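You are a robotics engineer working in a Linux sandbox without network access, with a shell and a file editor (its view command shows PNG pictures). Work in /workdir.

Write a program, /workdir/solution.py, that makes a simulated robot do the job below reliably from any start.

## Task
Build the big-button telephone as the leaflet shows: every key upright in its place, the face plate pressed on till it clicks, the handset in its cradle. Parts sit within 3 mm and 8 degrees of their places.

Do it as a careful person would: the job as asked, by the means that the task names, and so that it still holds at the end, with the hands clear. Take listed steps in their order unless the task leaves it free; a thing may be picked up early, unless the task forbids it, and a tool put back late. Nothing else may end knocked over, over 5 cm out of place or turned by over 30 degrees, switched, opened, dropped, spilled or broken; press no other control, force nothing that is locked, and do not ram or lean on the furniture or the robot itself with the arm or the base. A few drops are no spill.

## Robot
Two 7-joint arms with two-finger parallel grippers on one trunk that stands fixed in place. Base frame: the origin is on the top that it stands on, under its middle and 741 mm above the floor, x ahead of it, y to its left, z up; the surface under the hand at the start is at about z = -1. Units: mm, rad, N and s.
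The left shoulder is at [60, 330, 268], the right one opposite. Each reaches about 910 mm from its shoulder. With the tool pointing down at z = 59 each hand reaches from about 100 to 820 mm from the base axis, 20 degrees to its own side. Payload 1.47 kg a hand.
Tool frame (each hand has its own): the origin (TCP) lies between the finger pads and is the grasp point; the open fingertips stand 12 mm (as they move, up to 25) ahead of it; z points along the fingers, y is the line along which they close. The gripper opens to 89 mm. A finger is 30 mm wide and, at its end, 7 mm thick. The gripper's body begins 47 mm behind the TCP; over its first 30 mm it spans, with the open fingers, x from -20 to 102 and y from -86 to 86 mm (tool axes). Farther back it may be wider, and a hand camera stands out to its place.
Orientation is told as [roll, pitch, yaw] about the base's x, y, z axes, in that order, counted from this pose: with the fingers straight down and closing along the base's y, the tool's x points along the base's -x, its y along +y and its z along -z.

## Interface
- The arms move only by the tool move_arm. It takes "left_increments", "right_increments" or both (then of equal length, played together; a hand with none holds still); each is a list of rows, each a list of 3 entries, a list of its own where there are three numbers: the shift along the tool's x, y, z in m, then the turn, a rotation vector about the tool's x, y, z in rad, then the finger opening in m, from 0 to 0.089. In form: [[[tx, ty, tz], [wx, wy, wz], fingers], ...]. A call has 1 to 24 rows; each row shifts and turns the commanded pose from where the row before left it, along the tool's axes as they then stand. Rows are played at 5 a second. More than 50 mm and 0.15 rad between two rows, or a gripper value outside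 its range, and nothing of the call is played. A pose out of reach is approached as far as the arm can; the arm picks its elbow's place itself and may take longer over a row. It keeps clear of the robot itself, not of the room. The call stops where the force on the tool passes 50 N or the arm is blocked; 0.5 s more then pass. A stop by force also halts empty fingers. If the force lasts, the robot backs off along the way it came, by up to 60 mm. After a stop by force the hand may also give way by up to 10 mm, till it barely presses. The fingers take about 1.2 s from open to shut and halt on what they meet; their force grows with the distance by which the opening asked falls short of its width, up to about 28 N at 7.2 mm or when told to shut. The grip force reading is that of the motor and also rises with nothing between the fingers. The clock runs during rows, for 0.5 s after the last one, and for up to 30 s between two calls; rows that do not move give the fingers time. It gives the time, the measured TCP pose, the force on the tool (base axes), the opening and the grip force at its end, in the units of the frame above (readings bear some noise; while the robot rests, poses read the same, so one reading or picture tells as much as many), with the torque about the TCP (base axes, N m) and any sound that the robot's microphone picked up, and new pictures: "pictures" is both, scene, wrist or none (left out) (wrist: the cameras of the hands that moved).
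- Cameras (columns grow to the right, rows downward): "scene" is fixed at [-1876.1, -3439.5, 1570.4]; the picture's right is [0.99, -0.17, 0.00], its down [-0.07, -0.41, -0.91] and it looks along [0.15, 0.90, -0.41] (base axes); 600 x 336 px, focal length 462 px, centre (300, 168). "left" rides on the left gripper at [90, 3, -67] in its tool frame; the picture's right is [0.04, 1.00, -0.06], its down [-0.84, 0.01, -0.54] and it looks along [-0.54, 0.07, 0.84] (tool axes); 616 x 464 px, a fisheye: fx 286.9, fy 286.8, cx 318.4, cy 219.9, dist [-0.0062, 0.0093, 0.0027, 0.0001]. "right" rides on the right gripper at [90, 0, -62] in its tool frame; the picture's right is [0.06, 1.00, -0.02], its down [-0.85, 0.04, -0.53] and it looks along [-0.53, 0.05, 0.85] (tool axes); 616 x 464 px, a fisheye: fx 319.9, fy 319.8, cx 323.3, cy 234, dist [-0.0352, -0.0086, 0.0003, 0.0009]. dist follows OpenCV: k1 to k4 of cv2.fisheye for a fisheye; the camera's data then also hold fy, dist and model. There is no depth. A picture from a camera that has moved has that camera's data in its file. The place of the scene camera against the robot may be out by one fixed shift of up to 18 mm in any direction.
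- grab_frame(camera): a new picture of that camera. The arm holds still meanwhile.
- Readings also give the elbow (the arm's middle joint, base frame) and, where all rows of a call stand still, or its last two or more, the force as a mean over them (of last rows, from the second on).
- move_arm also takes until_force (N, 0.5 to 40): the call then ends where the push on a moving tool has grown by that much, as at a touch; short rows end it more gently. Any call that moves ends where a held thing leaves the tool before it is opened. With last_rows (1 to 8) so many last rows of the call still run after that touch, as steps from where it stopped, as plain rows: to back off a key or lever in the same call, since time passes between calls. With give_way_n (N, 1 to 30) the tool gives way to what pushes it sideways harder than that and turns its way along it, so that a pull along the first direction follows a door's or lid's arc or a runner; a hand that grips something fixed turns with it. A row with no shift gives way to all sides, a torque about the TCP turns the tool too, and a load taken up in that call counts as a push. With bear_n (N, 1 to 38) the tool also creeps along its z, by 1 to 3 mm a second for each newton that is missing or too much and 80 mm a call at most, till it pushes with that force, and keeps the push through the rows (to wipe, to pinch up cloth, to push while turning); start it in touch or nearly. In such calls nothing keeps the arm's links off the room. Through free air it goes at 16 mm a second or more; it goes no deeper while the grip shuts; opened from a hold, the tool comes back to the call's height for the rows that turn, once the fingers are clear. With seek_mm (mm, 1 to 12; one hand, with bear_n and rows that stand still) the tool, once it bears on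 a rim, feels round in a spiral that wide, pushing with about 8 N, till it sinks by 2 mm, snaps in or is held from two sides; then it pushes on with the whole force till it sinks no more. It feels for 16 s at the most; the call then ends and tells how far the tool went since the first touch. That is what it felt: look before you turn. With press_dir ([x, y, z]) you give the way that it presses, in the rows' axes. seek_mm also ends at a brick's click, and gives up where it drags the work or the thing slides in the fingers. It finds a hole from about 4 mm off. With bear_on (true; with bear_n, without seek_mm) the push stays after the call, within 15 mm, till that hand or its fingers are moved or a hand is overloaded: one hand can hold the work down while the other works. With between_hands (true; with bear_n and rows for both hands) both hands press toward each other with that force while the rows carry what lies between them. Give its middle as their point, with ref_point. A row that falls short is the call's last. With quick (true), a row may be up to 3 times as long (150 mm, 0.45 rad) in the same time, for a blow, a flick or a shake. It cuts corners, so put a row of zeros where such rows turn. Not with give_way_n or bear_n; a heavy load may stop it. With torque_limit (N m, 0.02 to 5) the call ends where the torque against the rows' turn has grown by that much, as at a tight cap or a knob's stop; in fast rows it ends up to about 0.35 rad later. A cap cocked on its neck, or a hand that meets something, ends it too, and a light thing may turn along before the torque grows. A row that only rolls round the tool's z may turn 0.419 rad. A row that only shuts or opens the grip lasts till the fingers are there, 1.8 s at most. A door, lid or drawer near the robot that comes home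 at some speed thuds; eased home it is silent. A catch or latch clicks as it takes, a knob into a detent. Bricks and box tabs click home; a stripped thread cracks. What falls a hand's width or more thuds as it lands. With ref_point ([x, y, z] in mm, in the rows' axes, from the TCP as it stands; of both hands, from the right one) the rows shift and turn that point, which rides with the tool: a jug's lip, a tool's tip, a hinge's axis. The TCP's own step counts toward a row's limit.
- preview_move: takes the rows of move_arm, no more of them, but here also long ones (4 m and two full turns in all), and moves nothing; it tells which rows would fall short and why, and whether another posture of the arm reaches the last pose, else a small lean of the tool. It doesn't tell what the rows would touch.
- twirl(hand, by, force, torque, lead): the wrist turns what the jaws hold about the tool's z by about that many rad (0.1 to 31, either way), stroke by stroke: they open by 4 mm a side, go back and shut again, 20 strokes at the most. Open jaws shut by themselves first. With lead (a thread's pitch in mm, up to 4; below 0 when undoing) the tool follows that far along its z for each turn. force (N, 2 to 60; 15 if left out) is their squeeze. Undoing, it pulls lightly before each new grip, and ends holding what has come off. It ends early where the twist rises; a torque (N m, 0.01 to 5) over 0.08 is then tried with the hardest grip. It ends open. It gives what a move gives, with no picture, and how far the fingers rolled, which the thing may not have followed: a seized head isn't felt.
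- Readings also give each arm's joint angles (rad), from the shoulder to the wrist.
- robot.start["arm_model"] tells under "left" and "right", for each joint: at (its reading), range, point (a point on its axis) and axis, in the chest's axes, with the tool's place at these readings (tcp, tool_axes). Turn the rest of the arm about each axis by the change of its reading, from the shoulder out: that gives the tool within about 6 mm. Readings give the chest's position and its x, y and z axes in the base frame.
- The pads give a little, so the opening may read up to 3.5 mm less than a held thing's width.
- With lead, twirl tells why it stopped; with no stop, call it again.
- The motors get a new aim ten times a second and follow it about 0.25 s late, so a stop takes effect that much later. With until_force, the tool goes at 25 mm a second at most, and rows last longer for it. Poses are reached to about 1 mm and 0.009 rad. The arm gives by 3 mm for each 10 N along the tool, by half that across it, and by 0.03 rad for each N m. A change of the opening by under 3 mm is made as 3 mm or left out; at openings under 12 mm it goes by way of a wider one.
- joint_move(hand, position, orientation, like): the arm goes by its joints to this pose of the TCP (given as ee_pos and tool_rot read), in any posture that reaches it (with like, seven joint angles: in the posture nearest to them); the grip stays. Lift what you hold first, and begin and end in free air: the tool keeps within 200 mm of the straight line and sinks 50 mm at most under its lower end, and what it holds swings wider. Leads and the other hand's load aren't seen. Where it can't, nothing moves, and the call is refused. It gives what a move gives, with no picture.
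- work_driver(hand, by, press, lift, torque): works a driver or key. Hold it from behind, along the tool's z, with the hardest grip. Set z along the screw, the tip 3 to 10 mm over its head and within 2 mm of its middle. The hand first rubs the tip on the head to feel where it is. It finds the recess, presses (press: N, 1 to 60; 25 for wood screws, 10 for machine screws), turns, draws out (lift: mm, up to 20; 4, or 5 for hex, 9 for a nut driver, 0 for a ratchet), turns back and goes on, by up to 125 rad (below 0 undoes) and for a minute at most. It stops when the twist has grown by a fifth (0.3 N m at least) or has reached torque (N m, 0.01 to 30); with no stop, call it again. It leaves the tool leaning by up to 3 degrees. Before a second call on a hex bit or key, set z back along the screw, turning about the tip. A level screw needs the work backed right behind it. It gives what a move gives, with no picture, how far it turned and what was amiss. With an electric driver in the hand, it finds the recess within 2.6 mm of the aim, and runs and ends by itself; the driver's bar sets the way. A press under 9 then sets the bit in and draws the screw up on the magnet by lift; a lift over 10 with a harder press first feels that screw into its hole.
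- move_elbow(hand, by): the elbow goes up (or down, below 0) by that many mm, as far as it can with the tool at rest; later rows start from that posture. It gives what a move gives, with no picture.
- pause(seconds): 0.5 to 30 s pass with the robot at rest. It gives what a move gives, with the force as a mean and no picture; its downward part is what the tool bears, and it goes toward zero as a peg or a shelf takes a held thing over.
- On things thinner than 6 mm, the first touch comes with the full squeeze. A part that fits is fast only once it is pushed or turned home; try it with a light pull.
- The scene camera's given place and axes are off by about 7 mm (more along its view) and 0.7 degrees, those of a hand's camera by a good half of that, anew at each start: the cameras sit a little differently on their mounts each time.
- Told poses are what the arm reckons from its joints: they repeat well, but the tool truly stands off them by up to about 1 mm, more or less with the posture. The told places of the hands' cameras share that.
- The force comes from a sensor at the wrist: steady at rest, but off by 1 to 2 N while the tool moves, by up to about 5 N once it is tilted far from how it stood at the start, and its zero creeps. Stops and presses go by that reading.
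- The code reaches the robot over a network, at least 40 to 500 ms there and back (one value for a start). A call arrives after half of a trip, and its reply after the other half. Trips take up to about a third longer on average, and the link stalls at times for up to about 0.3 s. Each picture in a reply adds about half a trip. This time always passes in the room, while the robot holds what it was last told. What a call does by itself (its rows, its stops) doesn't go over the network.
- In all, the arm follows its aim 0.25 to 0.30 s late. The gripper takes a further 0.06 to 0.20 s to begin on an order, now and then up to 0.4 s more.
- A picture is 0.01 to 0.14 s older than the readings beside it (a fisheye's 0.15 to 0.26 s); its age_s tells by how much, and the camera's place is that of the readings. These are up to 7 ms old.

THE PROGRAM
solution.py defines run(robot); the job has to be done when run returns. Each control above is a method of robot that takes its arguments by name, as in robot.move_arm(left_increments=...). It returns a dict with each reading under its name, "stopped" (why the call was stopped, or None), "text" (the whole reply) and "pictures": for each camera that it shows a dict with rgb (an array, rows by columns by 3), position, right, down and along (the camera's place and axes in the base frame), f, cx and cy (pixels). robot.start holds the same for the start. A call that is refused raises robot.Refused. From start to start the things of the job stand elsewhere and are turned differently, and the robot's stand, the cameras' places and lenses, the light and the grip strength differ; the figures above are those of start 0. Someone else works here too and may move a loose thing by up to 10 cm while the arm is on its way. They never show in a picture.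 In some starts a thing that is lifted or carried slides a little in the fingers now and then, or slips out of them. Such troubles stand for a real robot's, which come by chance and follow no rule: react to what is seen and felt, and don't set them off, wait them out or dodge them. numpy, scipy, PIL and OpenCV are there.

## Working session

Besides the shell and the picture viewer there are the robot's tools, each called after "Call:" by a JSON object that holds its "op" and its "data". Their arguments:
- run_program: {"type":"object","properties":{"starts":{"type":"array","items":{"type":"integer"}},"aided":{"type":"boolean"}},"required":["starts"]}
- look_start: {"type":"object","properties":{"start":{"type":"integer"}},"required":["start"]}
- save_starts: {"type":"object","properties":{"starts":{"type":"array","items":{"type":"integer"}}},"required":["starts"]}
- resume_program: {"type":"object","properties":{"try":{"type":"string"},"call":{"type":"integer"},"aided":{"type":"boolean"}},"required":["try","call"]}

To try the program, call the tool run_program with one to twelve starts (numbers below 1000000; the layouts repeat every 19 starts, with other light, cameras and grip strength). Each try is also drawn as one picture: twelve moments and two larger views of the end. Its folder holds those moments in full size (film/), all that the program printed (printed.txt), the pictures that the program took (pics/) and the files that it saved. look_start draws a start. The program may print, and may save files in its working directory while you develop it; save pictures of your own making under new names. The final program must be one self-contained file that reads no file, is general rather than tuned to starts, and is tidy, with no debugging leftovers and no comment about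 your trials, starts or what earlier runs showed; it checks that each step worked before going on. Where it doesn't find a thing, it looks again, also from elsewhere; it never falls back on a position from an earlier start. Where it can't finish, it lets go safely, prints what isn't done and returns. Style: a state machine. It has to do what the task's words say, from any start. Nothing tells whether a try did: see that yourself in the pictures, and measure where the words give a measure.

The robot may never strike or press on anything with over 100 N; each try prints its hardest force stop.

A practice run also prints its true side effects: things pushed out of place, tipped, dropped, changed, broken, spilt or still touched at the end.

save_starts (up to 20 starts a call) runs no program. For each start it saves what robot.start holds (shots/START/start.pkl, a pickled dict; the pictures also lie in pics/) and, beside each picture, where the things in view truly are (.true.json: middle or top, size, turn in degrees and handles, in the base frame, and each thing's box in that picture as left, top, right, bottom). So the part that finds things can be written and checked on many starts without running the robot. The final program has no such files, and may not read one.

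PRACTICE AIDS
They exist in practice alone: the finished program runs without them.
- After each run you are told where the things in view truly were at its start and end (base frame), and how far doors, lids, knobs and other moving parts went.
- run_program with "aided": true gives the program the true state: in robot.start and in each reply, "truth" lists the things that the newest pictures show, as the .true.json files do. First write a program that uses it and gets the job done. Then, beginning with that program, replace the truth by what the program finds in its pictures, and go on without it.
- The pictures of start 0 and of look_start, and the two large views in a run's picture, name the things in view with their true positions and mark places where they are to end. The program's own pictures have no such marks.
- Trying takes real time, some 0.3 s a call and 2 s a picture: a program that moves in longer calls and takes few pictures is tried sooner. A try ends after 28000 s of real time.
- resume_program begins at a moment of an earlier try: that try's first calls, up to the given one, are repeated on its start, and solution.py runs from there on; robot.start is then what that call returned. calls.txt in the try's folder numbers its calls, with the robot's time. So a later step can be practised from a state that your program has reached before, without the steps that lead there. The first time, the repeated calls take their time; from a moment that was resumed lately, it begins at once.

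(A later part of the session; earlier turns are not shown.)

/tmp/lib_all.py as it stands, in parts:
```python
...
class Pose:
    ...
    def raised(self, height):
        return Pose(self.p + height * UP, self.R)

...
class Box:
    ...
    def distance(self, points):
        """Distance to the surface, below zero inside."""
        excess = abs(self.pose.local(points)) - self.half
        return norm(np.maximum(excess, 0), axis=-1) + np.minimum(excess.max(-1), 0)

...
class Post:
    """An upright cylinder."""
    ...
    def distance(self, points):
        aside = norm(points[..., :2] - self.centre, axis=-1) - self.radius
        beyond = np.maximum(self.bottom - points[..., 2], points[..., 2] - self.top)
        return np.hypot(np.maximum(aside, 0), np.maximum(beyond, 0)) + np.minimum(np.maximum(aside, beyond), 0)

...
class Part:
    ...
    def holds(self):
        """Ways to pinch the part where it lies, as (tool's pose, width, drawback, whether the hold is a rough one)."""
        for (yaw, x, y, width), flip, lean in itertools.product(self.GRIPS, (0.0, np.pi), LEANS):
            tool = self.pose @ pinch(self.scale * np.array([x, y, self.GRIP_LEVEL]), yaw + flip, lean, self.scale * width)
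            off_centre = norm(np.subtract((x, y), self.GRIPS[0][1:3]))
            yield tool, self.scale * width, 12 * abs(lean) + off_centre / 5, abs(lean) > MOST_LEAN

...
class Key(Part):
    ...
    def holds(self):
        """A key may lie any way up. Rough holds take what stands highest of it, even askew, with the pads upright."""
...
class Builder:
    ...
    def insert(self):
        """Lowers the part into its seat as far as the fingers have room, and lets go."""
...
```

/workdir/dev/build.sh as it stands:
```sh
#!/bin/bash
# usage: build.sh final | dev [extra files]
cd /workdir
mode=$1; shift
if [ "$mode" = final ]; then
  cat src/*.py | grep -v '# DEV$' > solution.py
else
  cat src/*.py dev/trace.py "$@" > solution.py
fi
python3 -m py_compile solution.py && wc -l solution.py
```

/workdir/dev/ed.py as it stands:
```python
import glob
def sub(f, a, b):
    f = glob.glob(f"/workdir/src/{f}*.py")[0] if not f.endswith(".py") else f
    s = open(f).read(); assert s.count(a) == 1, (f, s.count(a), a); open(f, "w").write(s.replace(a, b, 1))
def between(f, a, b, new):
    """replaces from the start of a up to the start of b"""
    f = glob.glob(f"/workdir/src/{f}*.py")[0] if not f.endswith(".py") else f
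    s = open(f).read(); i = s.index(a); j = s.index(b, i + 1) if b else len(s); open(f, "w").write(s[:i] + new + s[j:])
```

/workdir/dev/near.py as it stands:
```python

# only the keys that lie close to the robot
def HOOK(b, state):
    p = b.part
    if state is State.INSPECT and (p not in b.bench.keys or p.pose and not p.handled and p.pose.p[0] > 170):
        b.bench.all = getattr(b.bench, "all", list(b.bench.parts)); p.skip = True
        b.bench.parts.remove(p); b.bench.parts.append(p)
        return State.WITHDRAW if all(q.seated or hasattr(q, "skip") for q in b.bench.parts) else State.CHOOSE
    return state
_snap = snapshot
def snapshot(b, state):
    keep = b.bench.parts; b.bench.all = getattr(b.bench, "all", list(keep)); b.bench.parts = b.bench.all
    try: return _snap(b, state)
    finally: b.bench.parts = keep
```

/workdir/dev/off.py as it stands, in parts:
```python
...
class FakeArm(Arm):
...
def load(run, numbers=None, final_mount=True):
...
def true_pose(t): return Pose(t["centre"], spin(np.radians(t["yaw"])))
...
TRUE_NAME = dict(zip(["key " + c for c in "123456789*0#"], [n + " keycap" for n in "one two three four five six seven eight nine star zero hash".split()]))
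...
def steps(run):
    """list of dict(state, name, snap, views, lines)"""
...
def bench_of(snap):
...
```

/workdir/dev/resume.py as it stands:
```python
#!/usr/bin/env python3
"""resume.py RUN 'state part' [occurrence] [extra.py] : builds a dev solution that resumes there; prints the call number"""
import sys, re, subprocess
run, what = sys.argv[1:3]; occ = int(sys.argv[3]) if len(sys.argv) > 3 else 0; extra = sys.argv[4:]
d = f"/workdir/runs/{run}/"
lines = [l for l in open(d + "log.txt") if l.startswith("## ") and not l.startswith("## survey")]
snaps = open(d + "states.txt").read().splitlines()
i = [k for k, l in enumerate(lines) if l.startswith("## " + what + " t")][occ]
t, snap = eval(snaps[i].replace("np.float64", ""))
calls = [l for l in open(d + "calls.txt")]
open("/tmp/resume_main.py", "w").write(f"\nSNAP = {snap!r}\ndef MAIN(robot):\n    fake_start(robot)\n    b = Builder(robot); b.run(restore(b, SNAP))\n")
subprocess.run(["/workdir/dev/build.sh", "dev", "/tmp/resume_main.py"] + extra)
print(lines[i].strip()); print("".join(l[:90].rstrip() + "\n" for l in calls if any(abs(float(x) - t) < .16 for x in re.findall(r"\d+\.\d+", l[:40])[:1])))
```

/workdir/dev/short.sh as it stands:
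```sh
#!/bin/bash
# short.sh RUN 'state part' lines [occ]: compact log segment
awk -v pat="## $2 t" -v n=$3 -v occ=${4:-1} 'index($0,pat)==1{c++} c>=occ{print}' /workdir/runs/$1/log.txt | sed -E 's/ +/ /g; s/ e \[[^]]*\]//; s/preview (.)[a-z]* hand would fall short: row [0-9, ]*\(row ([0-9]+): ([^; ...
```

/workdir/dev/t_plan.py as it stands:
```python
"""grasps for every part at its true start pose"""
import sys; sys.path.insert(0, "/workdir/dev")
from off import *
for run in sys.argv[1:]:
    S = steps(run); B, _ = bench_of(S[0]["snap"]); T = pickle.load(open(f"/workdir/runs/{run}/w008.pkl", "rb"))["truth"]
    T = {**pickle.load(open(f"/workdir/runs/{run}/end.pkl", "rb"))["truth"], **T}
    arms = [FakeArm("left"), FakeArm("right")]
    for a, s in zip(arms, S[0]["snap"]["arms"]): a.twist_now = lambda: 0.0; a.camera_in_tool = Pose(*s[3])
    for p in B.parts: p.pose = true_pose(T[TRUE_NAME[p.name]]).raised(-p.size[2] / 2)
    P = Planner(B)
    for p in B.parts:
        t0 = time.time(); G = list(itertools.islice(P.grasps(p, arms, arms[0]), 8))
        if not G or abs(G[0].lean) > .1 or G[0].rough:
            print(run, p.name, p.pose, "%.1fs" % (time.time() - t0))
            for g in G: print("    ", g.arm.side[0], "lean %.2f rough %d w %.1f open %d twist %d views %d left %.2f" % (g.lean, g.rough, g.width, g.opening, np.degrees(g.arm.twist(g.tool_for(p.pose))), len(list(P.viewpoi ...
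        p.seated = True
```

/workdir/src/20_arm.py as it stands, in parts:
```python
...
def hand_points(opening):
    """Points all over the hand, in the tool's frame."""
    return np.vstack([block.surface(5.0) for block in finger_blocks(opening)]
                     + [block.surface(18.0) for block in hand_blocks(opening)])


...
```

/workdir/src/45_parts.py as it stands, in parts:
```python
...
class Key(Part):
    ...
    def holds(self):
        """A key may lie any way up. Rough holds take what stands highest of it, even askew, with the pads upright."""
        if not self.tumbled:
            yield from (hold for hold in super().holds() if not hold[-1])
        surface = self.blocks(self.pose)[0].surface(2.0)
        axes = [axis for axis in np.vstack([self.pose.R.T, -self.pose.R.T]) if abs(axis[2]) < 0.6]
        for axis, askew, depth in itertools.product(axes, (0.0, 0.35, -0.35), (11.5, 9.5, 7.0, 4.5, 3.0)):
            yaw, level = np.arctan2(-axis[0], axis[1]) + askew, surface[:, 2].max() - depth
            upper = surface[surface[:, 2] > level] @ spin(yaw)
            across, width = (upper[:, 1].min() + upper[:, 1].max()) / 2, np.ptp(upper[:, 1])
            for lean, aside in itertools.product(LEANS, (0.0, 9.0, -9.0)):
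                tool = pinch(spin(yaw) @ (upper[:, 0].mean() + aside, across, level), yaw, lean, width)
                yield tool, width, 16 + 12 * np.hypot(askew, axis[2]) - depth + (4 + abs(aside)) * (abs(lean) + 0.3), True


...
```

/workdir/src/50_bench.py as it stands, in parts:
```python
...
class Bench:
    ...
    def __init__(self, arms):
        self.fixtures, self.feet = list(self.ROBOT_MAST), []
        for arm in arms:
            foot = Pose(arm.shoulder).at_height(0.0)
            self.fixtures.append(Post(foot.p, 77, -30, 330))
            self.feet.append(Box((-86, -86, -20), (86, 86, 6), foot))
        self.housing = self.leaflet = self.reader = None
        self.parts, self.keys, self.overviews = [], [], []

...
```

```bash
cd /workdir && export OMP_NUM_THREADS=1 OPENBLAS_NUM_THREADS=1 && cat dev/off.py | head -60; cat > /tmp/dbg.py <<'EOF'
import sys; sys.path.insert(0, "/workdir/dev")
from off import *
run="021_start25"
S = steps(run); B, _ = bench_of(S[0]["snap"]); T = pickle.load(open(f"/workdir/runs/{run}/end.pkl", "rb"))["truth"]
arms = [FakeArm("left"), FakeArm("right")]
for p in B.parts: p.pose = true_pose(T[TRUE_NAME[p.name]]).raised(-p.size[2] / 2)
p=B.keys[11]; out=[]
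for tool,w,c,r in p.holds():
    cl=[f.distance(tool(hand_points(round(w)))).min() for f in B.fixtures]
    out.append((min(cl),int(np.argmin(cl)),tool,w,c))
for o in sorted(out,key=lambda o:-o[0])[:12]: print(o)
EOF
python3 /tmp/dbg.py
```

```text
"""offline loading of the library and saved views"""
import glob, pickle, os, sys, time
_src = "".join(open(f).read() for f in sorted(glob.glob("/workdir/src/*.py")))
open("/tmp/lib_all.py", "w").write(_src)
exec(compile(_src, "/tmp/lib_all.py", "exec"))
np.set_printoptions(precision=2, suppress=True, linewidth=220)
def trace(*a): print("   ", *a)
def trace_view(v): return v
class FakeArm(Arm):
    def __init__(self, side):
        self.side = side; self.mount_error = Pose(); self.outward = 1 if side == "left" else -1
        self.shoulder = np.array([60., 330 * self.outward, 268.])
    pose = None; width = None
def load(run, numbers=None, final_mount=True):
    if not os.path.isdir(run): run = glob.glob(f"/workdir/runs/{run}")[0]
    arms = {s: FakeArm(s) for s in ("left", "right")}; views = {}
    for f in sorted(glob.glob(run + "/w*.pkl")):
        if numbers is not None and min(numbers) > 8 and int(f[-7:-4]) not in numbers: continue
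        n = int(f[-7:-4]); d = pickle.load(open(f, "rb")); a = arms[d["side"]]
        a.mount_error = Pose(*d["mount"])
        if numbers is not None and n not in numbers: continue
        pic = dict(d["picture"], rgb=cv2.imdecode(d["png"], 1))
        a.reply = {"pictures": {a.side: pic}}; a.pose = Pose(*d["tool"]); a.width = d["width"]
        v = View(a); v.truth = d["truth"]; v.raw = pic["rgb"]; v.number = n; v.time = d["time"]; views[n] = v
        a.camera_in_tool = a.pose.inverse() @ v.told
    return views
def save(name, rgb): cv2.imwrite("/workdir/view/" + name, np.clip(rgb, 0, 255).astype(np.uint8)[..., ::-1] if rgb.ndim == 3 else np.clip(rgb, 0, 255).astype(np.uint8))
def tile(ims, cols, labels=None):
    h = max(i.shape[0] for i in ims); w = max(i.shape[1] for i in ims); rows = -(-len(ims) // cols)
    out = np.zeros((rows * h, cols * w, 3), np.uint8)
    for k, i in enumerate(ims):
        i = np.ascontiguousarray(np.clip(i if i.ndim == 3 else np.dstack([i] * 3), 0, 255).astype(np.uint8))
        if labels is not None: cv2.putText(i, str(labels[k]), (3, 14), 0, .5, (255, 60, 60), 1, cv2.LINE_AA)
        out[k // cols * h:k // cols * h + i.shape[0], k % cols * w:k % cols * w + i.shape[1]] = i
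    return out
def crop(v, point, half, zoom, marks=()):
    c = v.project(np.array(point, float)); M = np.array([[zoom, 0, zoom * (half - c[0])], [0, zoom, zoom * (half - c[1])]])
    im = cv2.warpAffine(v.raw, M, (int(2 * half * zoom),) * 2, flags=cv2.INTER_CUBIC)
    for k, pts in enumerate(marks):
        for p in v.project(np.asarray(pts, float).reshape(-1, 3)) @ M[:, :2].T + M[:, 2]:
            cv2.circle(im, tuple((p * 16).astype(int).tolist()), 16, [(255, 0, 0), (255, 255, 0), (0, 255, 255), (255, 0, 255)][k % 4], -1, cv2.LINE_AA, 4)
    return im
def true_pose(t): return Pose(t["centre"], spin(np.radians(t["yaw"])))
def ruled(v, P, hx, hy, sp, s=1.0, gain=1.0, every=10):
    """rectified picture in frame P (y up) with nominal-scale ticks"""
    im = np.ascontiguousarray(np.clip(v.colours(plane_grid(P, hx * s, hy * s, sp * s))[::-1] * gain, 0, 255).astype(np.uint8))
    h, w = im.shape[:2]
    for x in range(-int(hx // every) * every, int(hx) + 1, every):
        for y in range(-int(hy // every) * every, int(hy) + 1, every):
            cv2.circle(im, (int(round((w - 1) / 2 + x / sp)), int(round((h - 1) / 2 - y / sp))), 2 if x % 50 == 0 and y % 50 == 0 else 1, (255, 255, 0) if x == 0 or y == 0 else (255, 0, 0), -1)
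    return im
TRUE_NAME = dict(zip(["key " + c for c in "123456789*0#"], [n + " keycap" for n in "one two three four five six seven eight nine star zero hash".split()]))
TRUE_NAME.update({"circuit board": "telephone circuit board", "speaker": "speaker capsule", "display": "display module", "face plate": "face plate", "handset": "cordless handset"})
def steps(run):
    """list of dict(state, name, snap, views, lines)"""
    d = glob.glob(f"/workdir/runs/{run}")[0]; out = []
    snaps = [eval(l.replace("np.float64", "").replace("np.True_", "True").replace("np.False_", "False"))[1] for l in open(d + "/states.txt")]; cur = None
    for l in open(d + "/log.txt"):
        if l.startswith("## ") and not l.startswith("## survey"):
            w = l.split(); cur = dict(state=w[1], name=" ".join(w[2:-5]), snap=snaps[len(out)], views=[], lines=[]); out.append(cur)
(np.float64(3.25671641009815), 7, (141.6, -261.9, 27.7) yaw -119.1 tilt 164.5, np.float64(26.231144650428604), np.float64(23.11))
(np.float64(3.2567164100981074), 7, (141.6, -261.9, 20.7) yaw -119.1 tilt 164.5, np.float64(26.231144650428604), np.float64(16.11))
(np.float64(3.2567164100981074), 7, (141.6, -261.9, 22.7) yaw -119.1 tilt 164.5, np.float64(26.231144650428604), np.float64(18.11))
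(np.float64(3.2567164100981074), 7, (141.6, -261.9, 25.2) yaw -119.1 tilt 164.5, np.float64(26.231144650428604), np.float64(20.61))
(np.float64(3.2567164100980506), 7, (141.6, -261.9, 29.2) yaw -119.1 tilt 164.5, np.float64(26.231144650428604), np.float64(24.61))
(np.float64(2.2471673076367296), 7, (142.1, -261.0, 28.4) yaw -119.1 tilt 158.2, np.float64(26.231144650428604), np.float64(24.54))
(np.float64(2.247167307636687), 7, (142.1, -261.0, 21.4) yaw -119.1 tilt 158.2, np.float64(26.231144650428604), np.float64(17.54))
(np.float64(2.247167307636687), 7, (142.1, -261.0, 23.4) yaw -119.1 tilt 158.2, np.float64(26.231144650428604), np.float64(19.54))
(np.float64(2.247167307636687), 7, (142.1, -261.0, 25.9) yaw -119.1 tilt 158.2, np.float64(26.231144650428604), np.float64(22.04))
(np.float64(2.24716730763663), 7, (142.1, -261.0, 29.9) yaw -119.1 tilt 158.2, np.float64(26.231144650428604), np.float64(26.04))
(np.float64(1.9172261497561465), 7, (147.3, -269.8, 20.5) yaw -168.9 tilt 164.5, np.float64(30.343129805550348), np.float64(16.11))
(np.float64(1.9172261497561465), 7, (147.3, -269.8, 22.5) yaw -168.9 tilt 164.5, np.float64(30.343129805550348), np.float64(18.11))
```

```bash
cd /workdir && export OMP_NUM_THREADS=1 OPENBLAS_NUM_THREADS=1 && PYTHONPATH=dev python3 - <<'EOF'
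from ed import *
sub("50","Post(foot.p, 77, -30, 330)","Post(foot.p, 75, -30, 330)")
sub("45","(0.0, 9.0, -9.0)","(0.0, 10.5, -10.5)")
EOF
python3 dev/t_plan.py 021_start25 2>&1 | cut -c1-200; python3 dev/resume.py 021_start25 'inspect key #' 0 dev/near.py
```

```text
021_start25 key # (136.0, -272.0, -8.5) yaw -99.0 tilt 0.0 0.8s
     l lean -0.18 rough 1 w 26.2 open 42 twist 140 views 0 left 0.00 (141.9, -261.3, 19.8) yaw -119.1 tilt 169.7
     l lean -0.27 rough 1 w 30.3 open 46 twist 86 views 0 left 0.00 (148.8, -269.5, 20.5) yaw -168.9 tilt 164.5
     l lean -0.27 rough 1 w 26.2 open 42 twist 138 views 0 left 0.00 (142.3, -260.6, 20.7) yaw -119.1 tilt 164.5
     l lean -0.18 rough 1 w 26.2 open 42 twist 140 views 0 left 0.00 (141.9, -261.3, 21.8) yaw -119.1 tilt 169.7
     l lean -0.38 rough 1 w 26.2 open 42 twist 136 views 0 left 0.00 (142.8, -259.7, 21.4) yaw -119.1 tilt 158.2
     l lean -0.27 rough 1 w 30.3 open 46 twist 86 views 0 left 0.00 (148.8, -269.5, 22.5) yaw -168.9 tilt 164.5
     l lean -0.27 rough 1 w 26.2 open 42 twist 138 views 0 left 0.00 (142.3, -260.6, 22.7) yaw -119.1 tilt 164.5
     l lean -0.18 rough 1 w 26.2 open 42 twist 140 views 0 left 0.00 (141.9, -261.3, 24.3) yaw -119.1 tilt 169.7
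2076 solution.py
## inspect key # t103.0 cpu 23 real 167
45 103.0 s move_arm
```

Call:
{"op": "resume_program", "data": {"try": "021_start25", "call": 45, "aided": true}}

```text
start 25: the program ran to its end; ended at 237 s after 72 calls; force stops 0; side effects: none; picture: runs/025_start25/film.png
truly, at the start (base frame, mm): telephone circuit board middle [484.0, -220.0, 10.0], turned -141.0 degrees; display module middle [376.0, -427.0, 7.0], turned -103.0 degrees; speaker capsule middle [433.0, 262.0, 4.0], turned -108.0 degrees; one keycap middle [331.0, -169.0, 5.0], turned 71.0 degrees; two keycap middle [456.0, 95.0, 5.0], turned 52.0 degrees; three keycap middle [226.0, -317.0, 5.0], turned -153.0 degrees; four keycap middle [199.0, -258.0, -2.0], turned 42.0 degrees; five keycap middle [443.0, -408.0, 5.0], turned 137.0 degrees; six keycap middle [335.0, -231.0, 5.0], turned 55.0 degrees; seven keycap middle [299.0, -425.0, 5.0], turned 79.0 degrees; eight keycap middle [518.0, -425.0, 5.0], turned 128.0 degrees; nine keycap middle [273.0, -224.0, 5.0], turned -146.0 degrees; star keycap middle [223.0, -129.0, 5.0], turned 32.0 degrees; zero keycap middle [389.0, -144.0, 5.0], turned 132.0 degrees; hash keycap middle [136.0, -272.0, -2.0], turned -99.0 degrees; cordless handset middle [314.0, 410.0, 16.0], turned -117.0 degrees
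truly, at the end (base frame, mm): telephone circuit board middle [484.0, -220.0, 10.0], turned -141.0 degrees; display module middle [376.0, -427.0, 7.0], turned -103.0 degrees; speaker capsule middle [433.0, 262.0, 4.0], turned -108.0 degrees; one keycap middle [331.0, -169.0, 5.0], turned 71.0 degrees; two keycap middle [456.0, 95.0, 5.0], turned 52.0 degrees; three keycap middle [226.0, -317.0, 5.0], turned -153.0 degrees; four keycap middle [199.0, -258.0, -2.0], turned 42.0 degrees; five keycap middle [443.0, -408.0, 5.0], turned 137.0 degrees; six keycap middle [335.0, -231.0, 5.0], turned 55.0 degrees; seven keycap middle [299.0, -425.0, 5.0], turned 79.0 degrees; eight keycap middle [518.0, -425.0, 5.0], turned 128.0 degrees; nine keycap middle [273.0, -224.0, 5.0], turned -146.0 degrees; star keycap middle [224.0, -129.0, 5.0], turned 32.0 degrees; zero keycap middle [389.0, -144.0, 5.0], turned 132.0 degrees; hash keycap middle [265.0, -63.0, 27.0], turned -86.0 degrees; cordless handset middle [314.0, 410.0, 16.0], turned -117.0 degrees
```

```bash
cd /workdir && dev/short.sh 025_start25 'pick key #' 34 1 180; cat dev/drops.py dev/summ.py
```

```text
## pick key # t157.2
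      9  pv l row 24 the arm would meet the robot's body
 mv l t166.4 n24 [ 182. -250.1 81.8] rot [ 10.4 -8.6 164.8] F [0.3 0. 0.6] w 42.0 0.1 q [ 2.1 0.9 -1.1 1.7 1.1 1.2 0.4] 
 mv l t169.9 n14 [ 142.7 -259.6 42.7] rot [ 0. -15.5 -118.7] F [0.2 0. 0.8] w 42.0 0.1 q [ 2.1 0.8 -0.9 1.8 1.1 0.8 1.7] 
 view 6 
 free 0.91 (136.6, -271.7, -7.7) yaw -98.4 tilt 0.7
 pick 0.91 (136.7, -271.5, -7.7) yaw -98.4 tilt 0.0 TRUE-est [-0.7 -0.5 -0.8] yaw -1 tilt 0
 grasp lean -0.24 width 26.3 open 42 rough 1 left 0.01
 mv l t170.9 n1 [ 142.4 -260.6 42.6] rot [ 0.2 -14.1 -118.7] F [-0.2 0. 0.2] w 42.0 0.0 q [ 2.1 0.8 -0.9 1.8 1.1 0.8 1.8] 
 mv l t172.5 n3 [ 142.1 -261. 22. ] rot [ 0.2 -14.1 -118.7] F [ 0.1 -0.1 0.6] w 42.0 0.0 q [ 2.1 0.8 -0.8 1.8 1.1 0.8 1.8] {'until_force': 5.0} 
 mv l t174.0 n1 [ 141.8 -261. 22.1] rot [ 0.2 -14.2 -118.7] F [ 0.1 -0.1 0.6] w 19.2 27.8 q [ 2.1 0.8 -0.8 1.8 1.1 0.8 1.8] 
 mv l t175.1 n2 [ 141.9 -261.3 36.5] rot [ 0.2 -14.2 -118.7] F [ 0.2 -0.1 0.8] w 19.2 28.4 q [ 2.1 0.8 -0.8 1.8 1.1 0.8 1.8] 
## set_aside key # t175.1
 mv l t177.7 n7 [ 305.9 -278. 51.6] rot [ 0. -14.1 -130.7] F [ 0. -0.2 0.6] w 18.8 27.6 q [ 1.7 0.9 -0.8 1.4 1. 1.1 1.5] 
 mv l t179.7 n9 [ 305.7 -277.8 32.6] rot [ 0. -14.1 -130.6] F [0.1 0. 0.8] w 18.8 28.4 q [ 1.6 1. -0.7 1.4 1. 1. 1.5] {'until_force': 3.0} stopped in row 7 (left hand): the force o
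 mv l t181.8 n5 [ 305.7 -277.9 32.5] rot [ 0. -14.1 -130.6] F [ 0. -0.2 0.3] w 35.2 0.2 q [ 1.6 1. -0.7 1.4 1. 1. 1.5] {'give_way_n': 1.5} 
 mv l t182.9 n2 [ 305.5 -277.5 43.9] rot [ 0. -14.1 -130.7] F [ 0.1 -0.1 0.5] w 35.2 0.2 q [ 1.6 0.9 -0.7 1.4 1. 1. 1.5] 
## regroup key # t182.9
## inspect key # t182.9
 mv l t188.6 n21 [479.1 440.9 330.8] rot [ 0.3 0.1 179.9] F [ 0. -0.3 0.4] w 35.2 0.0 q [ 1.4 -0.8 -1.1 1.9 -0.7 1.6 0.3] 
 mv l t191.2 n1 [479.2 440.7 330.5] rot [ 0.5 0.2 179.6] F [ 0.1 -0.1 0.1] w 35.2 0.1 q [ 2.2 0.2 -2.6 1.9 0.1 1.4 -0.4] {'swivel': 2.7} 
 mv r t195.0 n1 [ 480.6 -440.3 329.4] rot [ -0.2 -0.4 179.7] F [-0.2 -0.2 -0.3] w 88.4 0.0 q [-0.3 -0.1 0. 1.9 0. 1.4 -0.3] {'swivel': 0.0} 
 mv r t198.5 n13 [ 271.9 -277.7 74.6] rot [ 0.3 -0.1 159.4] F [-0.1 -0.1 -0.1] w 42.4 0.0 q [-0. -0.7 0.4 3.1 0.3 0.7 0.4] 
 view 7 
 note key # (298.7, -287.6, 1.4) yaw -131.2 tilt 0.9 0.97
## pick key # t198.5
 mv r t202.0 n8 [ 297.8 -287.9 52.9] rot [ -0.1 0.7 138.9] F [-0.1 -0.1 -0.3] w 42.4 0.1 q [-0.1 -0.5 0.4 3. 0.4 0.5 0.7] 
 view 8 
 free 0.94 (297.9, -287.9, 0.1) yaw -131.1 tilt 1.0
 pick 0.94 (297.9, -287.7, 0.1) yaw -131.3 tilt 0.0 TRUE-est [-0.9 -0.3 -1.6] yaw 0 tilt 0
 grasp lean 0.00 width 25.6 open 42 rough 0 left 0.00
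 mv r t203.0 n1 [ 298. -287.9 53. ] rot [ 0.2 0.5 139. ] F [-0.1 -0.1 -0.2] w 42.4 0.0 q [-0.2 -0.5 0.4 3. 0.4 0.6 0.7] 
 mv r t204.6 n3 [ 297.7 -288.2 31.3] rot [ 0. 0. 138.9] F [-0.2 0. -0.3] w 42.4 0.1 q [-0.2 -0.3 0.5 3. 0.4 0.4 0.7] {'until_force': 5.0} 
 mv r t206.1 n1 [ 297.7 -288.2 31.4] rot [ 0. 0. 138.9] F [-0.1 -0.1 -0.2] w 25.6 27.8 q [-0.2 -0.3 0.5 3. 0.4 0.4 0.7] 

# practice drops: each listed part is let go once, on the move, somewhere over or near the housing
DROPPED = set(); RNG = [None]; WHICH = "key"
def HOOK(b, state):
    RNG[0] = rng = RNG[0] or np.random.default_rng(int(abs(b.robot.start["pictures"]["left"]["f"]) * 1000))
    p = b.part
    if state is State.ALIGN and re.match(WHICH, p.name) and p not in DROPPED:
        DROPPED.add(p); H = b.bench.housing; arm = b.arm; g = b.grasp; kind = rng.choice(4, p=[.3, .35, .2, .15])
        yaws = b.planner.placings(g, arm.twist_now())
        if not yaws: return state
        T = g.tool_for(H.spot(p.SEAT * (1, 1, 0) + p.HOVER) @ Pose(R=spin(yaws[0][1])))
        if kind == 2: T = T.moved(H.spot(rng.uniform(-100, 100, 3) * (1, 1, 0)).p - b.bench.seat(p).p + 12 * UP)
        if kind == 3 and p in b.bench.keys: T = arm.aim.raised(25) @ Pose(R=turn((0, 1.1, 0)))
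        way = b.planner.route(arm, T, g.points())
        if not way: return state
        over = [i for i, q in enumerate(way) if (abs(H.pose.local(q(g.held.p))[:2]) < 105 + p.size.max() / 4).all()] or [len(way) - 1]
        at = len(way) - 1 if kind > 1 else over[-1] - rng.integers(0, 3) if kind == 0 else rng.choice(over)
        way = way[:at + 2]
        if len(way) > 8: b.follow(way[:-8])
        rows = arm.rows(way[-8:])
        for r in rows[-(len(way) - at):]: r[2] = (g.width + 8) / 1000
        arm.reply = b.robot.move_arm(**{arm.side + "_increments": rows}); arm.aim = arm.pose; arm.grip(0.); b.last_seen = arm.pose(g.held.p)
        arm.look(); print("    DROP", kind, p.name, b.last_seen, TRUTH.get(TRUE_NAME[p.name]))
        return b.recover(state, Setback("practice drop"))
    if p and not b.holding and (state is State.WITHDRAW or b.setbacks[p] > 8 or b.steps[p] > 70) and not p.seated:
        print("GAVE UP", p.name); return State.WITHDRAW
    if p and p.name == "face plate" and WHICH == "key": return State.WITHDRAW
    return state
_snap = snapshot
def snapshot(b, state):
    keep = b.bench.parts; b.bench.all = getattr(b.bench, "all", list(keep)); b.bench.parts = b.bench.all
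    try: return _snap(b, state)
    finally: b.bench.parts = keep
"""summ.py RUNGLOB : one compact block a run"""
import sys; sys.path.insert(0, "/workdir/dev")
from off import *
short = lambda n: n[-1] if n.startswith("key") else n[:4]
for d in sorted(glob.glob("/workdir/runs/" + sys.argv[1])):
    run = os.path.basename(d); text = open(d + "/log.txt").read()
    S = steps(run) if os.path.exists(d + "/states.txt") else []
    last = re.findall(r"## .*", text)[-1]
    print("==", run, last[3:], "| felt", " ".join("%.1f" % float(x) for x in re.findall(r"deck felt (\S+)", text)), "| cal", *re.findall(r"(?:CAL|leaflet) (\S+)", text), "| previews", text.count("preview"),
          "| seeks", "".join(short(s["name"]) + " " for s in S if "after seek" in "".join(s["lines"])), "| aside", *[short(s["name"]) for s in S if s["state"] == "set_aside"])
    odd = []
    for s in S:
        L = "\n".join(s["lines"])
        for m in re.finditer(r"hold (\S+) d \[(.*?)\] deg \[(.*?)\]", L):
            dd, a = np.array(m[2].split(), float), np.array(m[3].split(), float)
            if float(m[1]) < .68 or norm(dd) > 2.2 or abs(a).max() > 4: odd.append("%s hold %s %s %.0f" % (short(s["name"]), m[1], dd.round(1), a[1]))
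        for m in re.finditer(r"    (pick|inspect|refit|check) (\d\S+)", L):
            if float(m[2]) < (.45 if m[1] == "check" and s["name"][0] == "c" else .68): odd.append("%s %s %s" % (short(s["name"]), m[1], m[2]))
    if odd: print("    odd:", "; ".join(odd)[:330])
    for l, n in collections.Counter(l[:130] for l in text.splitlines() if re.match(r"[a-zA-Z]", l) and not l.startswith("Not done")).items(): print("    !", l, "x%d" % n if n > 1 else "")
    for m in set(re.findall(r"heard: ([^']*)", text)) - {"snap"}: print("    heard", m)
    if os.path.exists(d + "/end.pkl") and S:
        T = pickle.load(open(d + "/end.pkl", "rb"))["truth"]
        if "Not done" in text: print("    NOT DONE")
        elif "telephone base" in T:
            B, _ = bench_of(S[-1]["snap"]); worst = []
            for p in B.parts:
                t = T.get(TRUE_NAME[p.name])
                if t: 
                    e = B.seat(p).local(np.array(t["centre"])) - p.size * (0, 0, .5); yaw = min(abs(wrap(np.radians(t["yaw"]) - B.housing.pose.yaw - y)) for y in p.TURNS) * (len(p.TURNS) < 3)
                    if norm(e) > 1.8 or t["tilt"] > 2 or yaw > .04: worst.append("%s %s t%d y%.0f" % (short(p.name), e.round(1), t["tilt"], np.degrees(yaw)))
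            if worst: print("    end:", "; ".join(worst))
```

```bash
cd /workdir && cp -r src /tmp/src_before_026 && dev/build.sh dev dev/drops.py
```

```text
2090 solution.py
```

Call:
{"op": "run_program", "data": {"starts": [29,7,5,36,35,25], "aided": true}}

```text
start 29: the program ran to its end; ended at 1743 s after 899 calls; force stops 0; side effects: none; picture: runs/026_start29/film.png
truly, at the start (base frame, mm): telephone circuit board middle [487.0, -116.0, 13.0], turned 96.0 degrees; display module middle [353.0, -270.0, 10.0], turned -47.0 degrees; speaker capsule middle [502.0, 353.0, 7.0], turned -45.0 degrees; one keycap middle [336.0, -335.0, 9.0], turned -144.0 degrees; two keycap middle [506.0, 32.0, 9.0], turned 71.0 degrees; three keycap middle [376.0, -131.0, 9.0], turned 5.0 degrees; four keycap middle [266.0, -119.0, 9.0], turned -176.0 degrees; five keycap middle [552.0, -250.0, 1.0], turned -175.0 degrees; six keycap middle [269.0, -159.0, 9.0], turned -103.0 degrees; seven keycap middle [292.0, -335.0, 9.0], turned 151.0 degrees; eight keycap middle [478.0, 91.0, 9.0], turned 16.0 degrees; nine keycap middle [292.0, -79.0, 9.0], turned 146.0 degrees; star keycap middle [362.0, -66.0, 9.0], turned 95.0 degrees; zero keycap middle [198.0, -125.0, 6.0], turned -147.0 degrees; hash keycap middle [241.0, -289.0, 9.0], turned -42.0 degrees; cordless handset middle [414.0, 438.0, 22.0], turned -92.0 degrees
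truly, at the end (base frame, mm): telephone circuit board middle [395.0, 79.0, 16.0], turned -90.0 degrees; display module middle [395.0, 79.0, 22.0], turned 90.0 degrees; speaker capsule middle [338.0, 179.0, 28.0], turned -81.0 degrees; one keycap middle [344.0, 110.0, 31.0], turned -89.0 degrees; two keycap middle [344.0, 78.0, 31.0], turned -89.0 degrees; three keycap middle [344.0, 47.0, 31.0], turned -90.0 degrees; four keycap middle [319.0, 110.0, 31.0], turned -90.0 degrees; five keycap middle [319.0, 78.0, 31.0], turned -88.0 degrees; six keycap middle [319.0, 46.0, 31.0], turned -89.0 degrees; seven keycap middle [294.0, 109.0, 31.0], turned -90.0 degrees; eight keycap middle [294.0, 77.0, 31.0], turned -89.0 degrees; nine keycap middle [294.0, 46.0, 31.0], turned -90.0 degrees; star keycap middle [269.0, 109.0, 31.0], turned -89.0 degrees; zero keycap middle [269.0, 78.0, 31.0], turned -89.0 degrees; hash keycap middle [269.0, 46.0, 31.0], turned -89.0 degrees; cordless handset middle [414.0, 438.0, 22.0], turned -92.0 degrees

start 7: the program ran to its end; ended at 1681 s after 822 calls; force stops 5, the hardest at 65 N; side effects: none; picture: runs/026_start7/film.png
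truly, at the start (base frame, mm): telephone circuit board middle [464.0, -160.0, 11.0], turned 88.0 degrees; display module middle [483.0, -361.0, 8.0], turned -13.0 degrees; speaker capsule middle [422.0, 248.0, 5.0], turned -113.0 degrees; one keycap middle [244.0, -308.0, 6.0], turned 125.0 degrees; two keycap middle [349.0, -284.0, 6.0], turned -12.0 degrees; three keycap middle [197.0, -105.0, 6.0], turned 81.0 degrees; four keycap middle [260.0, -250.0, 6.0], turned -70.0 degrees; five keycap middle [446.0, -19.0, 6.0], turned -179.0 degrees; six keycap middle [321.0, -379.0, 6.0], turned 48.0 degrees; seven keycap middle [394.0, -80.0, 6.0], turned 22.0 degrees; eight keycap middle [352.0, -79.0, 6.0], turned -177.0 degrees; nine keycap middle [227.0, -199.0, 6.0], turned 3.0 degrees; star keycap middle [447.0, 70.0, 6.0], turned 67.0 degrees; zero keycap middle [265.0, -371.0, 6.0], turned -124.0 degrees; hash keycap middle [409.0, -320.0, 6.0], turned -62.0 degrees; cordless handset middle [380.0, 406.0, 19.0], turned -89.0 degrees
truly, at the end (base frame, mm): telephone circuit board middle [363.0, -101.0, 28.0], turned -78.0 degrees; display module middle [362.0, -101.0, 34.0], turned 101.0 degrees; speaker capsule middle [290.0, -14.0, 36.0], turned -134.0 degrees; one keycap middle [308.0, -81.0, 41.0], turned -80.0 degrees; two keycap middle [314.0, -112.0, 42.0], turned -78.0 degrees; three keycap middle [321.0, -142.0, 42.0], turned -79.0 degrees; four keycap middle [284.0, -86.0, 40.0], turned -79.0 degrees; five keycap middle [289.0, -117.0, 46.0], turned -82.0 degrees; six keycap middle [322.0, -380.0, 6.0], turned 48.0 degrees; seven keycap middle [394.0, -81.0, 6.0], turned 22.0 degrees; eight keycap middle [353.0, -81.0, 6.0], turned -178.0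 degrees; nine keycap middle [228.0, -201.0, 6.0], turned 3.0 degrees; star keycap middle [447.0, 70.0, 6.0], turned 67.0 degrees; zero keycap middle [265.0, -371.0, 6.0], turned -124.0 degrees; hash keycap middle [409.0, -320.0, 6.0], turned -61.0 degrees; cordless handset middle [380.0, 406.0, 19.0], turned -89.0 degrees

start 5: the program ran to its end; ended at 1470 s after 568 calls; force stops 0; side effects: none; picture: runs/026_start5/film.png
truly, at the start (base frame, mm): telephone circuit board middle [479.0, -116.0, 11.0], turned -93.0 degrees; display module middle [465.0, -305.0, 8.0], turned 36.0 degrees; speaker capsule middle [475.0, 360.0, 5.0], turned 4.0 degrees; one keycap middle [459.0, 37.0, 6.0], turned -66.0 degrees; two keycap middle [319.0, -49.0, 6.0], turned 163.0 degrees; three keycap middle [394.0, -207.0, 6.0], turned -19.0 degrees; five keycap middle [509.0, -212.0, 6.0], turned 55.0 degrees; six keycap middle [489.0, -15.0, 6.0], turned 123.0 degrees; seven keycap middle [200.0, -146.0, 6.0], turned 110.0 degrees; eight keycap middle [467.0, 185.0, 6.0], turned 64.0 degrees; star keycap middle [312.0, -167.0, 6.0], turned 5.0 degrees; hash keycap middle [132.0, -225.0, -2.0], turned 81.0 degrees; cordless handset middle [345.0, 500.0, 20.0], turned -69.0 degrees; face plate middle [311.0, 316.0, 15.0], turned -88.0 degrees; telephone leaflet middle [633.0, 133.0, 119.0], turned -89.0 degrees; telephone base middle [330.0, 106.0, 16.0], turned -90.0 degrees
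truly, at the end (base frame, mm): telephone circuit board middle [387.0, 71.0, 14.0], turned -90.0 degrees; display module middle [387.0, 71.0, 20.0], turned 90.0 degrees; speaker capsule middle [329.0, 176.0, 26.0], turned -38.0 degrees; one keycap middle [334.0, 103.0, 29.0], turned -90.0 degrees; two keycap middle [335.0, 71.0, 29.0], turned -90.0 degrees; three keycap middle [335.0, 39.0, 29.0], turned -89.0 degrees; four keycap middle [334.0, 65.0, 43.0], turned -88.0 degrees; five keycap middle [509.0, -212.0, 6.0], turned 55.0 degrees; six keycap middle [489.0, -15.0, 6.0], turned 123.0 degrees; seven keycap middle [200.0, -146.0, 6.0], turned 110.0 degrees; eight keycap middle [467.0, 185.0, 6.0], turned 64.0 degrees; nine keycap middle [60.0, 81.0, -2.0], turned -158.0 degrees; star keycap middle [312.0, -167.0, 6.0], turned 5.0 degrees; zero keycap middle [61.0, -134.0, -2.0], turned -45.0 degrees; hash keycap middle [132.0, -225.0, -2.0], turned 81.0 degrees; cordless handset middle [345.0, 500.0, 20.0], turned -69.0 degrees

start 36: the program ran to its end; ended at 3130 s after 1140 calls; force stops 0; side effects: none; picture: runs/026_start36/film.png
truly, at the start (base frame, mm): telephone circuit board middle [479.0, -125.0, 13.0], turned -147.0 degrees; display module middle [449.0, -229.0, 12.0], turned -164.0 degrees; speaker capsule middle [436.0, 417.0, 8.0], turned -116.0 degrees; one keycap middle [554.0, -252.0, 6.0], turned -134.0 degrees; two keycap middle [356.0, -27.0, 10.0], turned -141.0 degrees; three keycap middle [211.0, -312.0, 10.0], turned 129.0 degrees; four keycap middle [373.0, -311.0, 10.0], turned 64.0 degrees; five keycap middle [478.0, 117.0, 10.0], turned -43.0 degrees; six keycap middle [514.0, 0.0, 10.0],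 turned -113.0 degrees; seven keycap middle [114.0, -191.0, 2.0], turned -161.0 degrees; eight keycap middle [274.0, -255.0, 10.0], turned -101.0 degrees; nine keycap middle [78.0, 32.0, 2.0], turned 78.0 degrees; star keycap middle [324.0, -75.0, 10.0], turned -151.0 degrees; zero keycap middle [289.0, -335.0, 10.0], turned -54.0 degrees; hash keycap middle [154.0, -124.0, 2.0], turned -79.0 degrees; cordless handset middle [328.0, 484.0, 21.0], turned -180.0 degrees
truly, at the end (base frame, mm): telephone circuit board middle [385.0, 72.0, 18.0], turned -87.0 degrees; display module middle [384.0, 71.0, 24.0], turned -87.0 degrees; speaker capsule middle [325.0, 171.0, 30.0], turned -149.0 degrees; one keycap middle [332.0, 101.0, 32.0], turned -87.0 degrees; two keycap middle [333.0, 68.0, 32.0], turned -87.0 degrees; three keycap middle [335.0, 36.0, 32.0], turned -87.0 degrees; four keycap middle [306.0, 100.0, 32.0], turned -87.0 degrees; five keycap middle [308.0, 67.0, 32.0], turned -87.0 degrees; six keycap middle [309.0, 36.0, 32.0], turned -87.0 degrees; seven keycap middle [281.0, 99.0, 32.0], turned -87.0 degrees; eight keycap middle [283.0, 78.0, 38.0], turned -106.0 degrees; nine keycap middle [78.0, 32.0, 2.0], turned 78.0 degrees; star keycap middle [324.0, -75.0, 10.0], turned -151.0 degrees; zero keycap middle [289.0, -335.0, 10.0], turned -54.0 degrees; hash keycap middle [154.0, -124.0, 2.0], turned -79.0 degrees; cordless handset middle [328.0, 484.0, 21.0], turned -180.0 degrees

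start 35: the program ran to its end; ended at 916 s after 329 calls; force stops 0; side effects: none; picture: runs/026_start35/film.png
truly, at the start (base frame, mm): telephone circuit board middle [456.0, -189.0, 18.0], turned 68.0 degrees; display module middle [494.0, -320.0, 15.0], turned 146.0 degrees; speaker capsule middle [511.0, 298.0, 11.0], turned 57.0 degrees; one keycap middle [448.0, 51.0, 13.0], turned 87.0 degrees; two keycap middle [473.0, 119.0, 13.0], turned -178.0 degrees; three keycap middle [348.0, -107.0, 13.0], turned 106.0 degrees; four keycap middle [203.0, -366.0, 13.0], turned 4.0 degrees; five keycap middle [378.0, -231.0, 13.0], turned 164.0 degrees; six keycap middle [246.0, -387.0, 13.0], turned 71.0 degrees; seven keycap middle [488.0, -55.0, 13.0], turned -17.0 degrees; eight keycap middle [438.0, -402.0, 13.0], turned -176.0 degrees; nine keycap middle [223.0, -243.0, 13.0], turned -98.0 degrees; star keycap middle [185.0, -206.0, 13.0], turned 7.0 degrees; zero keycap middle [222.0, -97.0, 13.0], turned -6.0 degrees; hash keycap middle [188.0, -316.0, 13.0], turned -161.0 degrees; cordless handset middle [367.0, 386.0, 26.0], turned 85.0 degrees
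truly, at the end (base frame, mm): telephone circuit board middle [366.0, 11.0, 21.0], turned -92.0 degrees; display module middle [366.0, 11.0, 26.0], turned -92.0 degrees; speaker capsule middle [314.0, 115.0, 33.0], turned 25.0 degrees; one keycap middle [319.0, 112.0, 45.0], turned -87.0 degrees; two keycap middle [473.0, 119.0, 13.0], turned -178.0 degrees; three keycap middle [348.0, -106.0, 13.0], turned 106.0 degrees; four keycap middle [203.0, -366.0, 13.0], turned 4.0 degrees; five keycap middle [378.0, -231.0, 13.0], turned 164.0 degrees; six keycap middle [246.0, -387.0, 13.0], turned 71.0 degrees; seven keycap middle [488.0, -55.0, 13.0], turned -17.0 degrees; eight keycap middle [438.0, -402.0, 13.0], turned -176.0 degrees; nine keycap middle [223.0, -243.0, 13.0], turned -98.0 degrees; star keycap middle [185.0, -206.0, 13.0], turned 7.0 degrees; zero keycap middle [222.0, -97.0, 13.0], turned -6.0 degrees; hash keycap middle [188.0, -316.0, 13.0], turned -161.0 degrees; cordless handset middle [367.0, 386.0, 26.0], turned 85.0 degrees

start 25: the program ran to its end; ended at 2108 s after 1026 calls; force stops 0; side effects: none; picture: runs/026_start25/film.png
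truly, at the start (base frame, mm): telephone circuit board middle [484.0, -220.0, 10.0], turned -141.0 degrees; display module middle [376.0, -427.0, 7.0], turned -103.0 degrees; speaker capsule middle [433.0, 262.0, 4.0], turned -108.0 degrees; one keycap middle [331.0, -169.0, 5.0], turned 71.0 degrees; two keycap middle [456.0, 95.0, 5.0], turned 52.0 degrees; three keycap middle [226.0, -317.0, 5.0], turned -153.0 degrees; four keycap middle [199.0, -258.0, -2.0], turned 42.0 degrees; five keycap middle [443.0, -408.0, 5.0], turned 137.0 degrees; six keycap middle [335.0, -231.0, 5.0], turned 55.0 degrees; seven keycap middle [299.0, -425.0, 5.0], turned 79.0 degrees; eight keycap middle [518.0, -425.0, 5.0], turned 128.0 degrees; nine keycap middle [273.0, -224.0, 5.0], turned -146.0 degrees; star keycap middle [223.0, -129.0, 5.0], turned 32.0 degrees; zero keycap middle [389.0, -144.0, 5.0], turned 132.0 degrees; hash keycap middle [136.0, -272.0, -2.0], turned -99.0 degrees; cordless handset middle [314.0, 410.0, 16.0], turned -117.0 degrees
truly, at the end (base frame, mm): telephone circuit board middle [384.0, -24.0, 13.0], turned -86.0 degrees; display module middle [384.0, -24.0, 19.0], turned -86.0 degrees; speaker capsule middle [324.0, 72.0, 25.0], turned -139.0 degrees; one keycap middle [333.0, 4.0, 27.0], turned -86.0 degrees; two keycap middle [335.0, -27.0, 27.0], turned -86.0 degrees; three keycap middle [338.0, -58.0, 27.0], turned -86.0 degrees; four keycap middle [308.0, 2.0, 27.0], turned -86.0 degrees; five keycap middle [311.0, -29.0, 27.0], turned -86.0 degrees; six keycap middle [313.0, -60.0, 27.0], turned -86.0 degrees; seven keycap middle [284.0, 1.0, 27.0], turned -86.0 degrees; eight keycap middle [286.0, -30.0, 27.0], turned -86.0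 degrees; nine keycap middle [289.0, -62.0, 27.0], turned -85.0 degrees; star keycap middle [259.0, -2.0, 27.0], turned -85.0 degrees; zero keycap middle [262.0, -32.0, 27.0], turned -86.0 degrees; hash keycap middle [132.0, -272.0, -2.0], turned -96.0 degrees; cordless handset middle [313.0, 410.0, 16.0], turned -117.0 degrees
```

```bash
cd /workdir && export OMP_NUM_THREADS=1 OPENBLAS_NUM_THREADS=1 && python3 dev/summ.py '026*' | grep -v "practice drop" | cut -c1-260; grep -h DROP runs/026*/log.txt | wc -l
```

```text
== 026_start25 regroup key # t2098.2 cpu 315 real 3185 | felt -0.7 1.1 | cal 0.93 0.96 0.75 | previews 3 | seeks 1 2  | aside 2 2 2 2 2 3 3 4 4 5 6 7 9 * 0 0
    odd: 1 pick 0.57; 5 hold 0.94 [0.5 0.1 2.2] 1
    ! key 2, pick: the fingers did not close on it as they should 
    ! key 4, align: stopped in row 4 (left hand): the held thing left the tool; the commanded pose is now the measured one 
    ! key #, pick: no way to take it 
    ! key #, inspect: out of reach x8
    ! GAVE UP key # 
    NOT DONE
== 026_start29 inspect face plate t1737.0 cpu 322 real 2847 | felt 0.6 0.2 | cal 0.93 0.94 0.78 | previews 0 | seeks 5  | aside 1 1 1 1 2 4 4 5 7 * 0 0 0
    odd: 5 hold 0.91 [0.5 0.3 2.2] 1
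    ! key 1, search: stopped in row 3 (right hand): the held thing left the tool; the commanded pose is now the measured one 
    NOT DONE
== 026_start35 inspect key 1 t904.1 cpu 325 real 1435 | felt 0.6 -0.3 | cal 0.93 0.71 0.79 | previews 0 | seeks circ  | aside
    ! GAVE UP key 1 
    NOT DONE
== 026_start36 regroup key 8 t3126.8 cpu 1147 real 4521 | felt 0.4 0.2 | cal 0.94 0.94 0.84 | previews 0 | seeks  | aside 1 2 2 3 3 4 4 4 4 5 5 6 6 7 7
    odd: disp pick 0.00
    ! display, pick: it has moved 
    ! display, inspect: not where it was 
    ! key 2, pick: the fingers met something 
    ! key 8, pick: the fingers did not close on it as they should x8
    ! GAVE UP key 8 
    NOT DONE
== 026_start5 inspect key 4 t1459.4 cpu 282 real 2030 | felt -0.3 0.8 | cal 0.93 0.96 0.71 | previews 0 | seeks  | aside 1 2 3
    ! key 2, pick: the fingers did not close on it as they should 
    ! GAVE UP key 4 
    NOT DONE
== 026_start7 withdraw key 5 t1671.8 cpu 350 real 2623 | felt 0.7 -0.1 | cal 0.94 0.91 0.81 | previews 0 | seeks 1 5  | aside 1 1 2 3 3 3 3 4 4 5 5 5 5 5 5 5 5 5 5 5 5 5 5
    odd: spea inspect 0.00; 5 refit 0.44; 5 refit 0.44; 5 refit 0.45; 5 refit 0.58
    ! speaker, inspect: not where it was 
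    ! key 3, pick: the fingers did not close on it as they should x6
    ! key 3, inspect: not where it was 
    ! key 5, pick: it is caught on something 
    ! key 5, align: the housing is not seen where it was x3
    ! key 5, insert: it does not go in 
    ! key 5, set_aside: the arm fell short x5
    ! key 5, set_aside: stopped in row 3 (left hand): the force on the tool passed its limit at 65 N (the readings are from after the st 
    ! key 5, set_aside: stopped in row 3 (left hand): the force on the tool passed its limit at 62 N (the readings are from after the st x3
    ! key 5, set_aside: stopped in row 3 (left hand): the force on the tool passed its limit at 63 N (the readings are from after the st 
    NOT DONE
40
```

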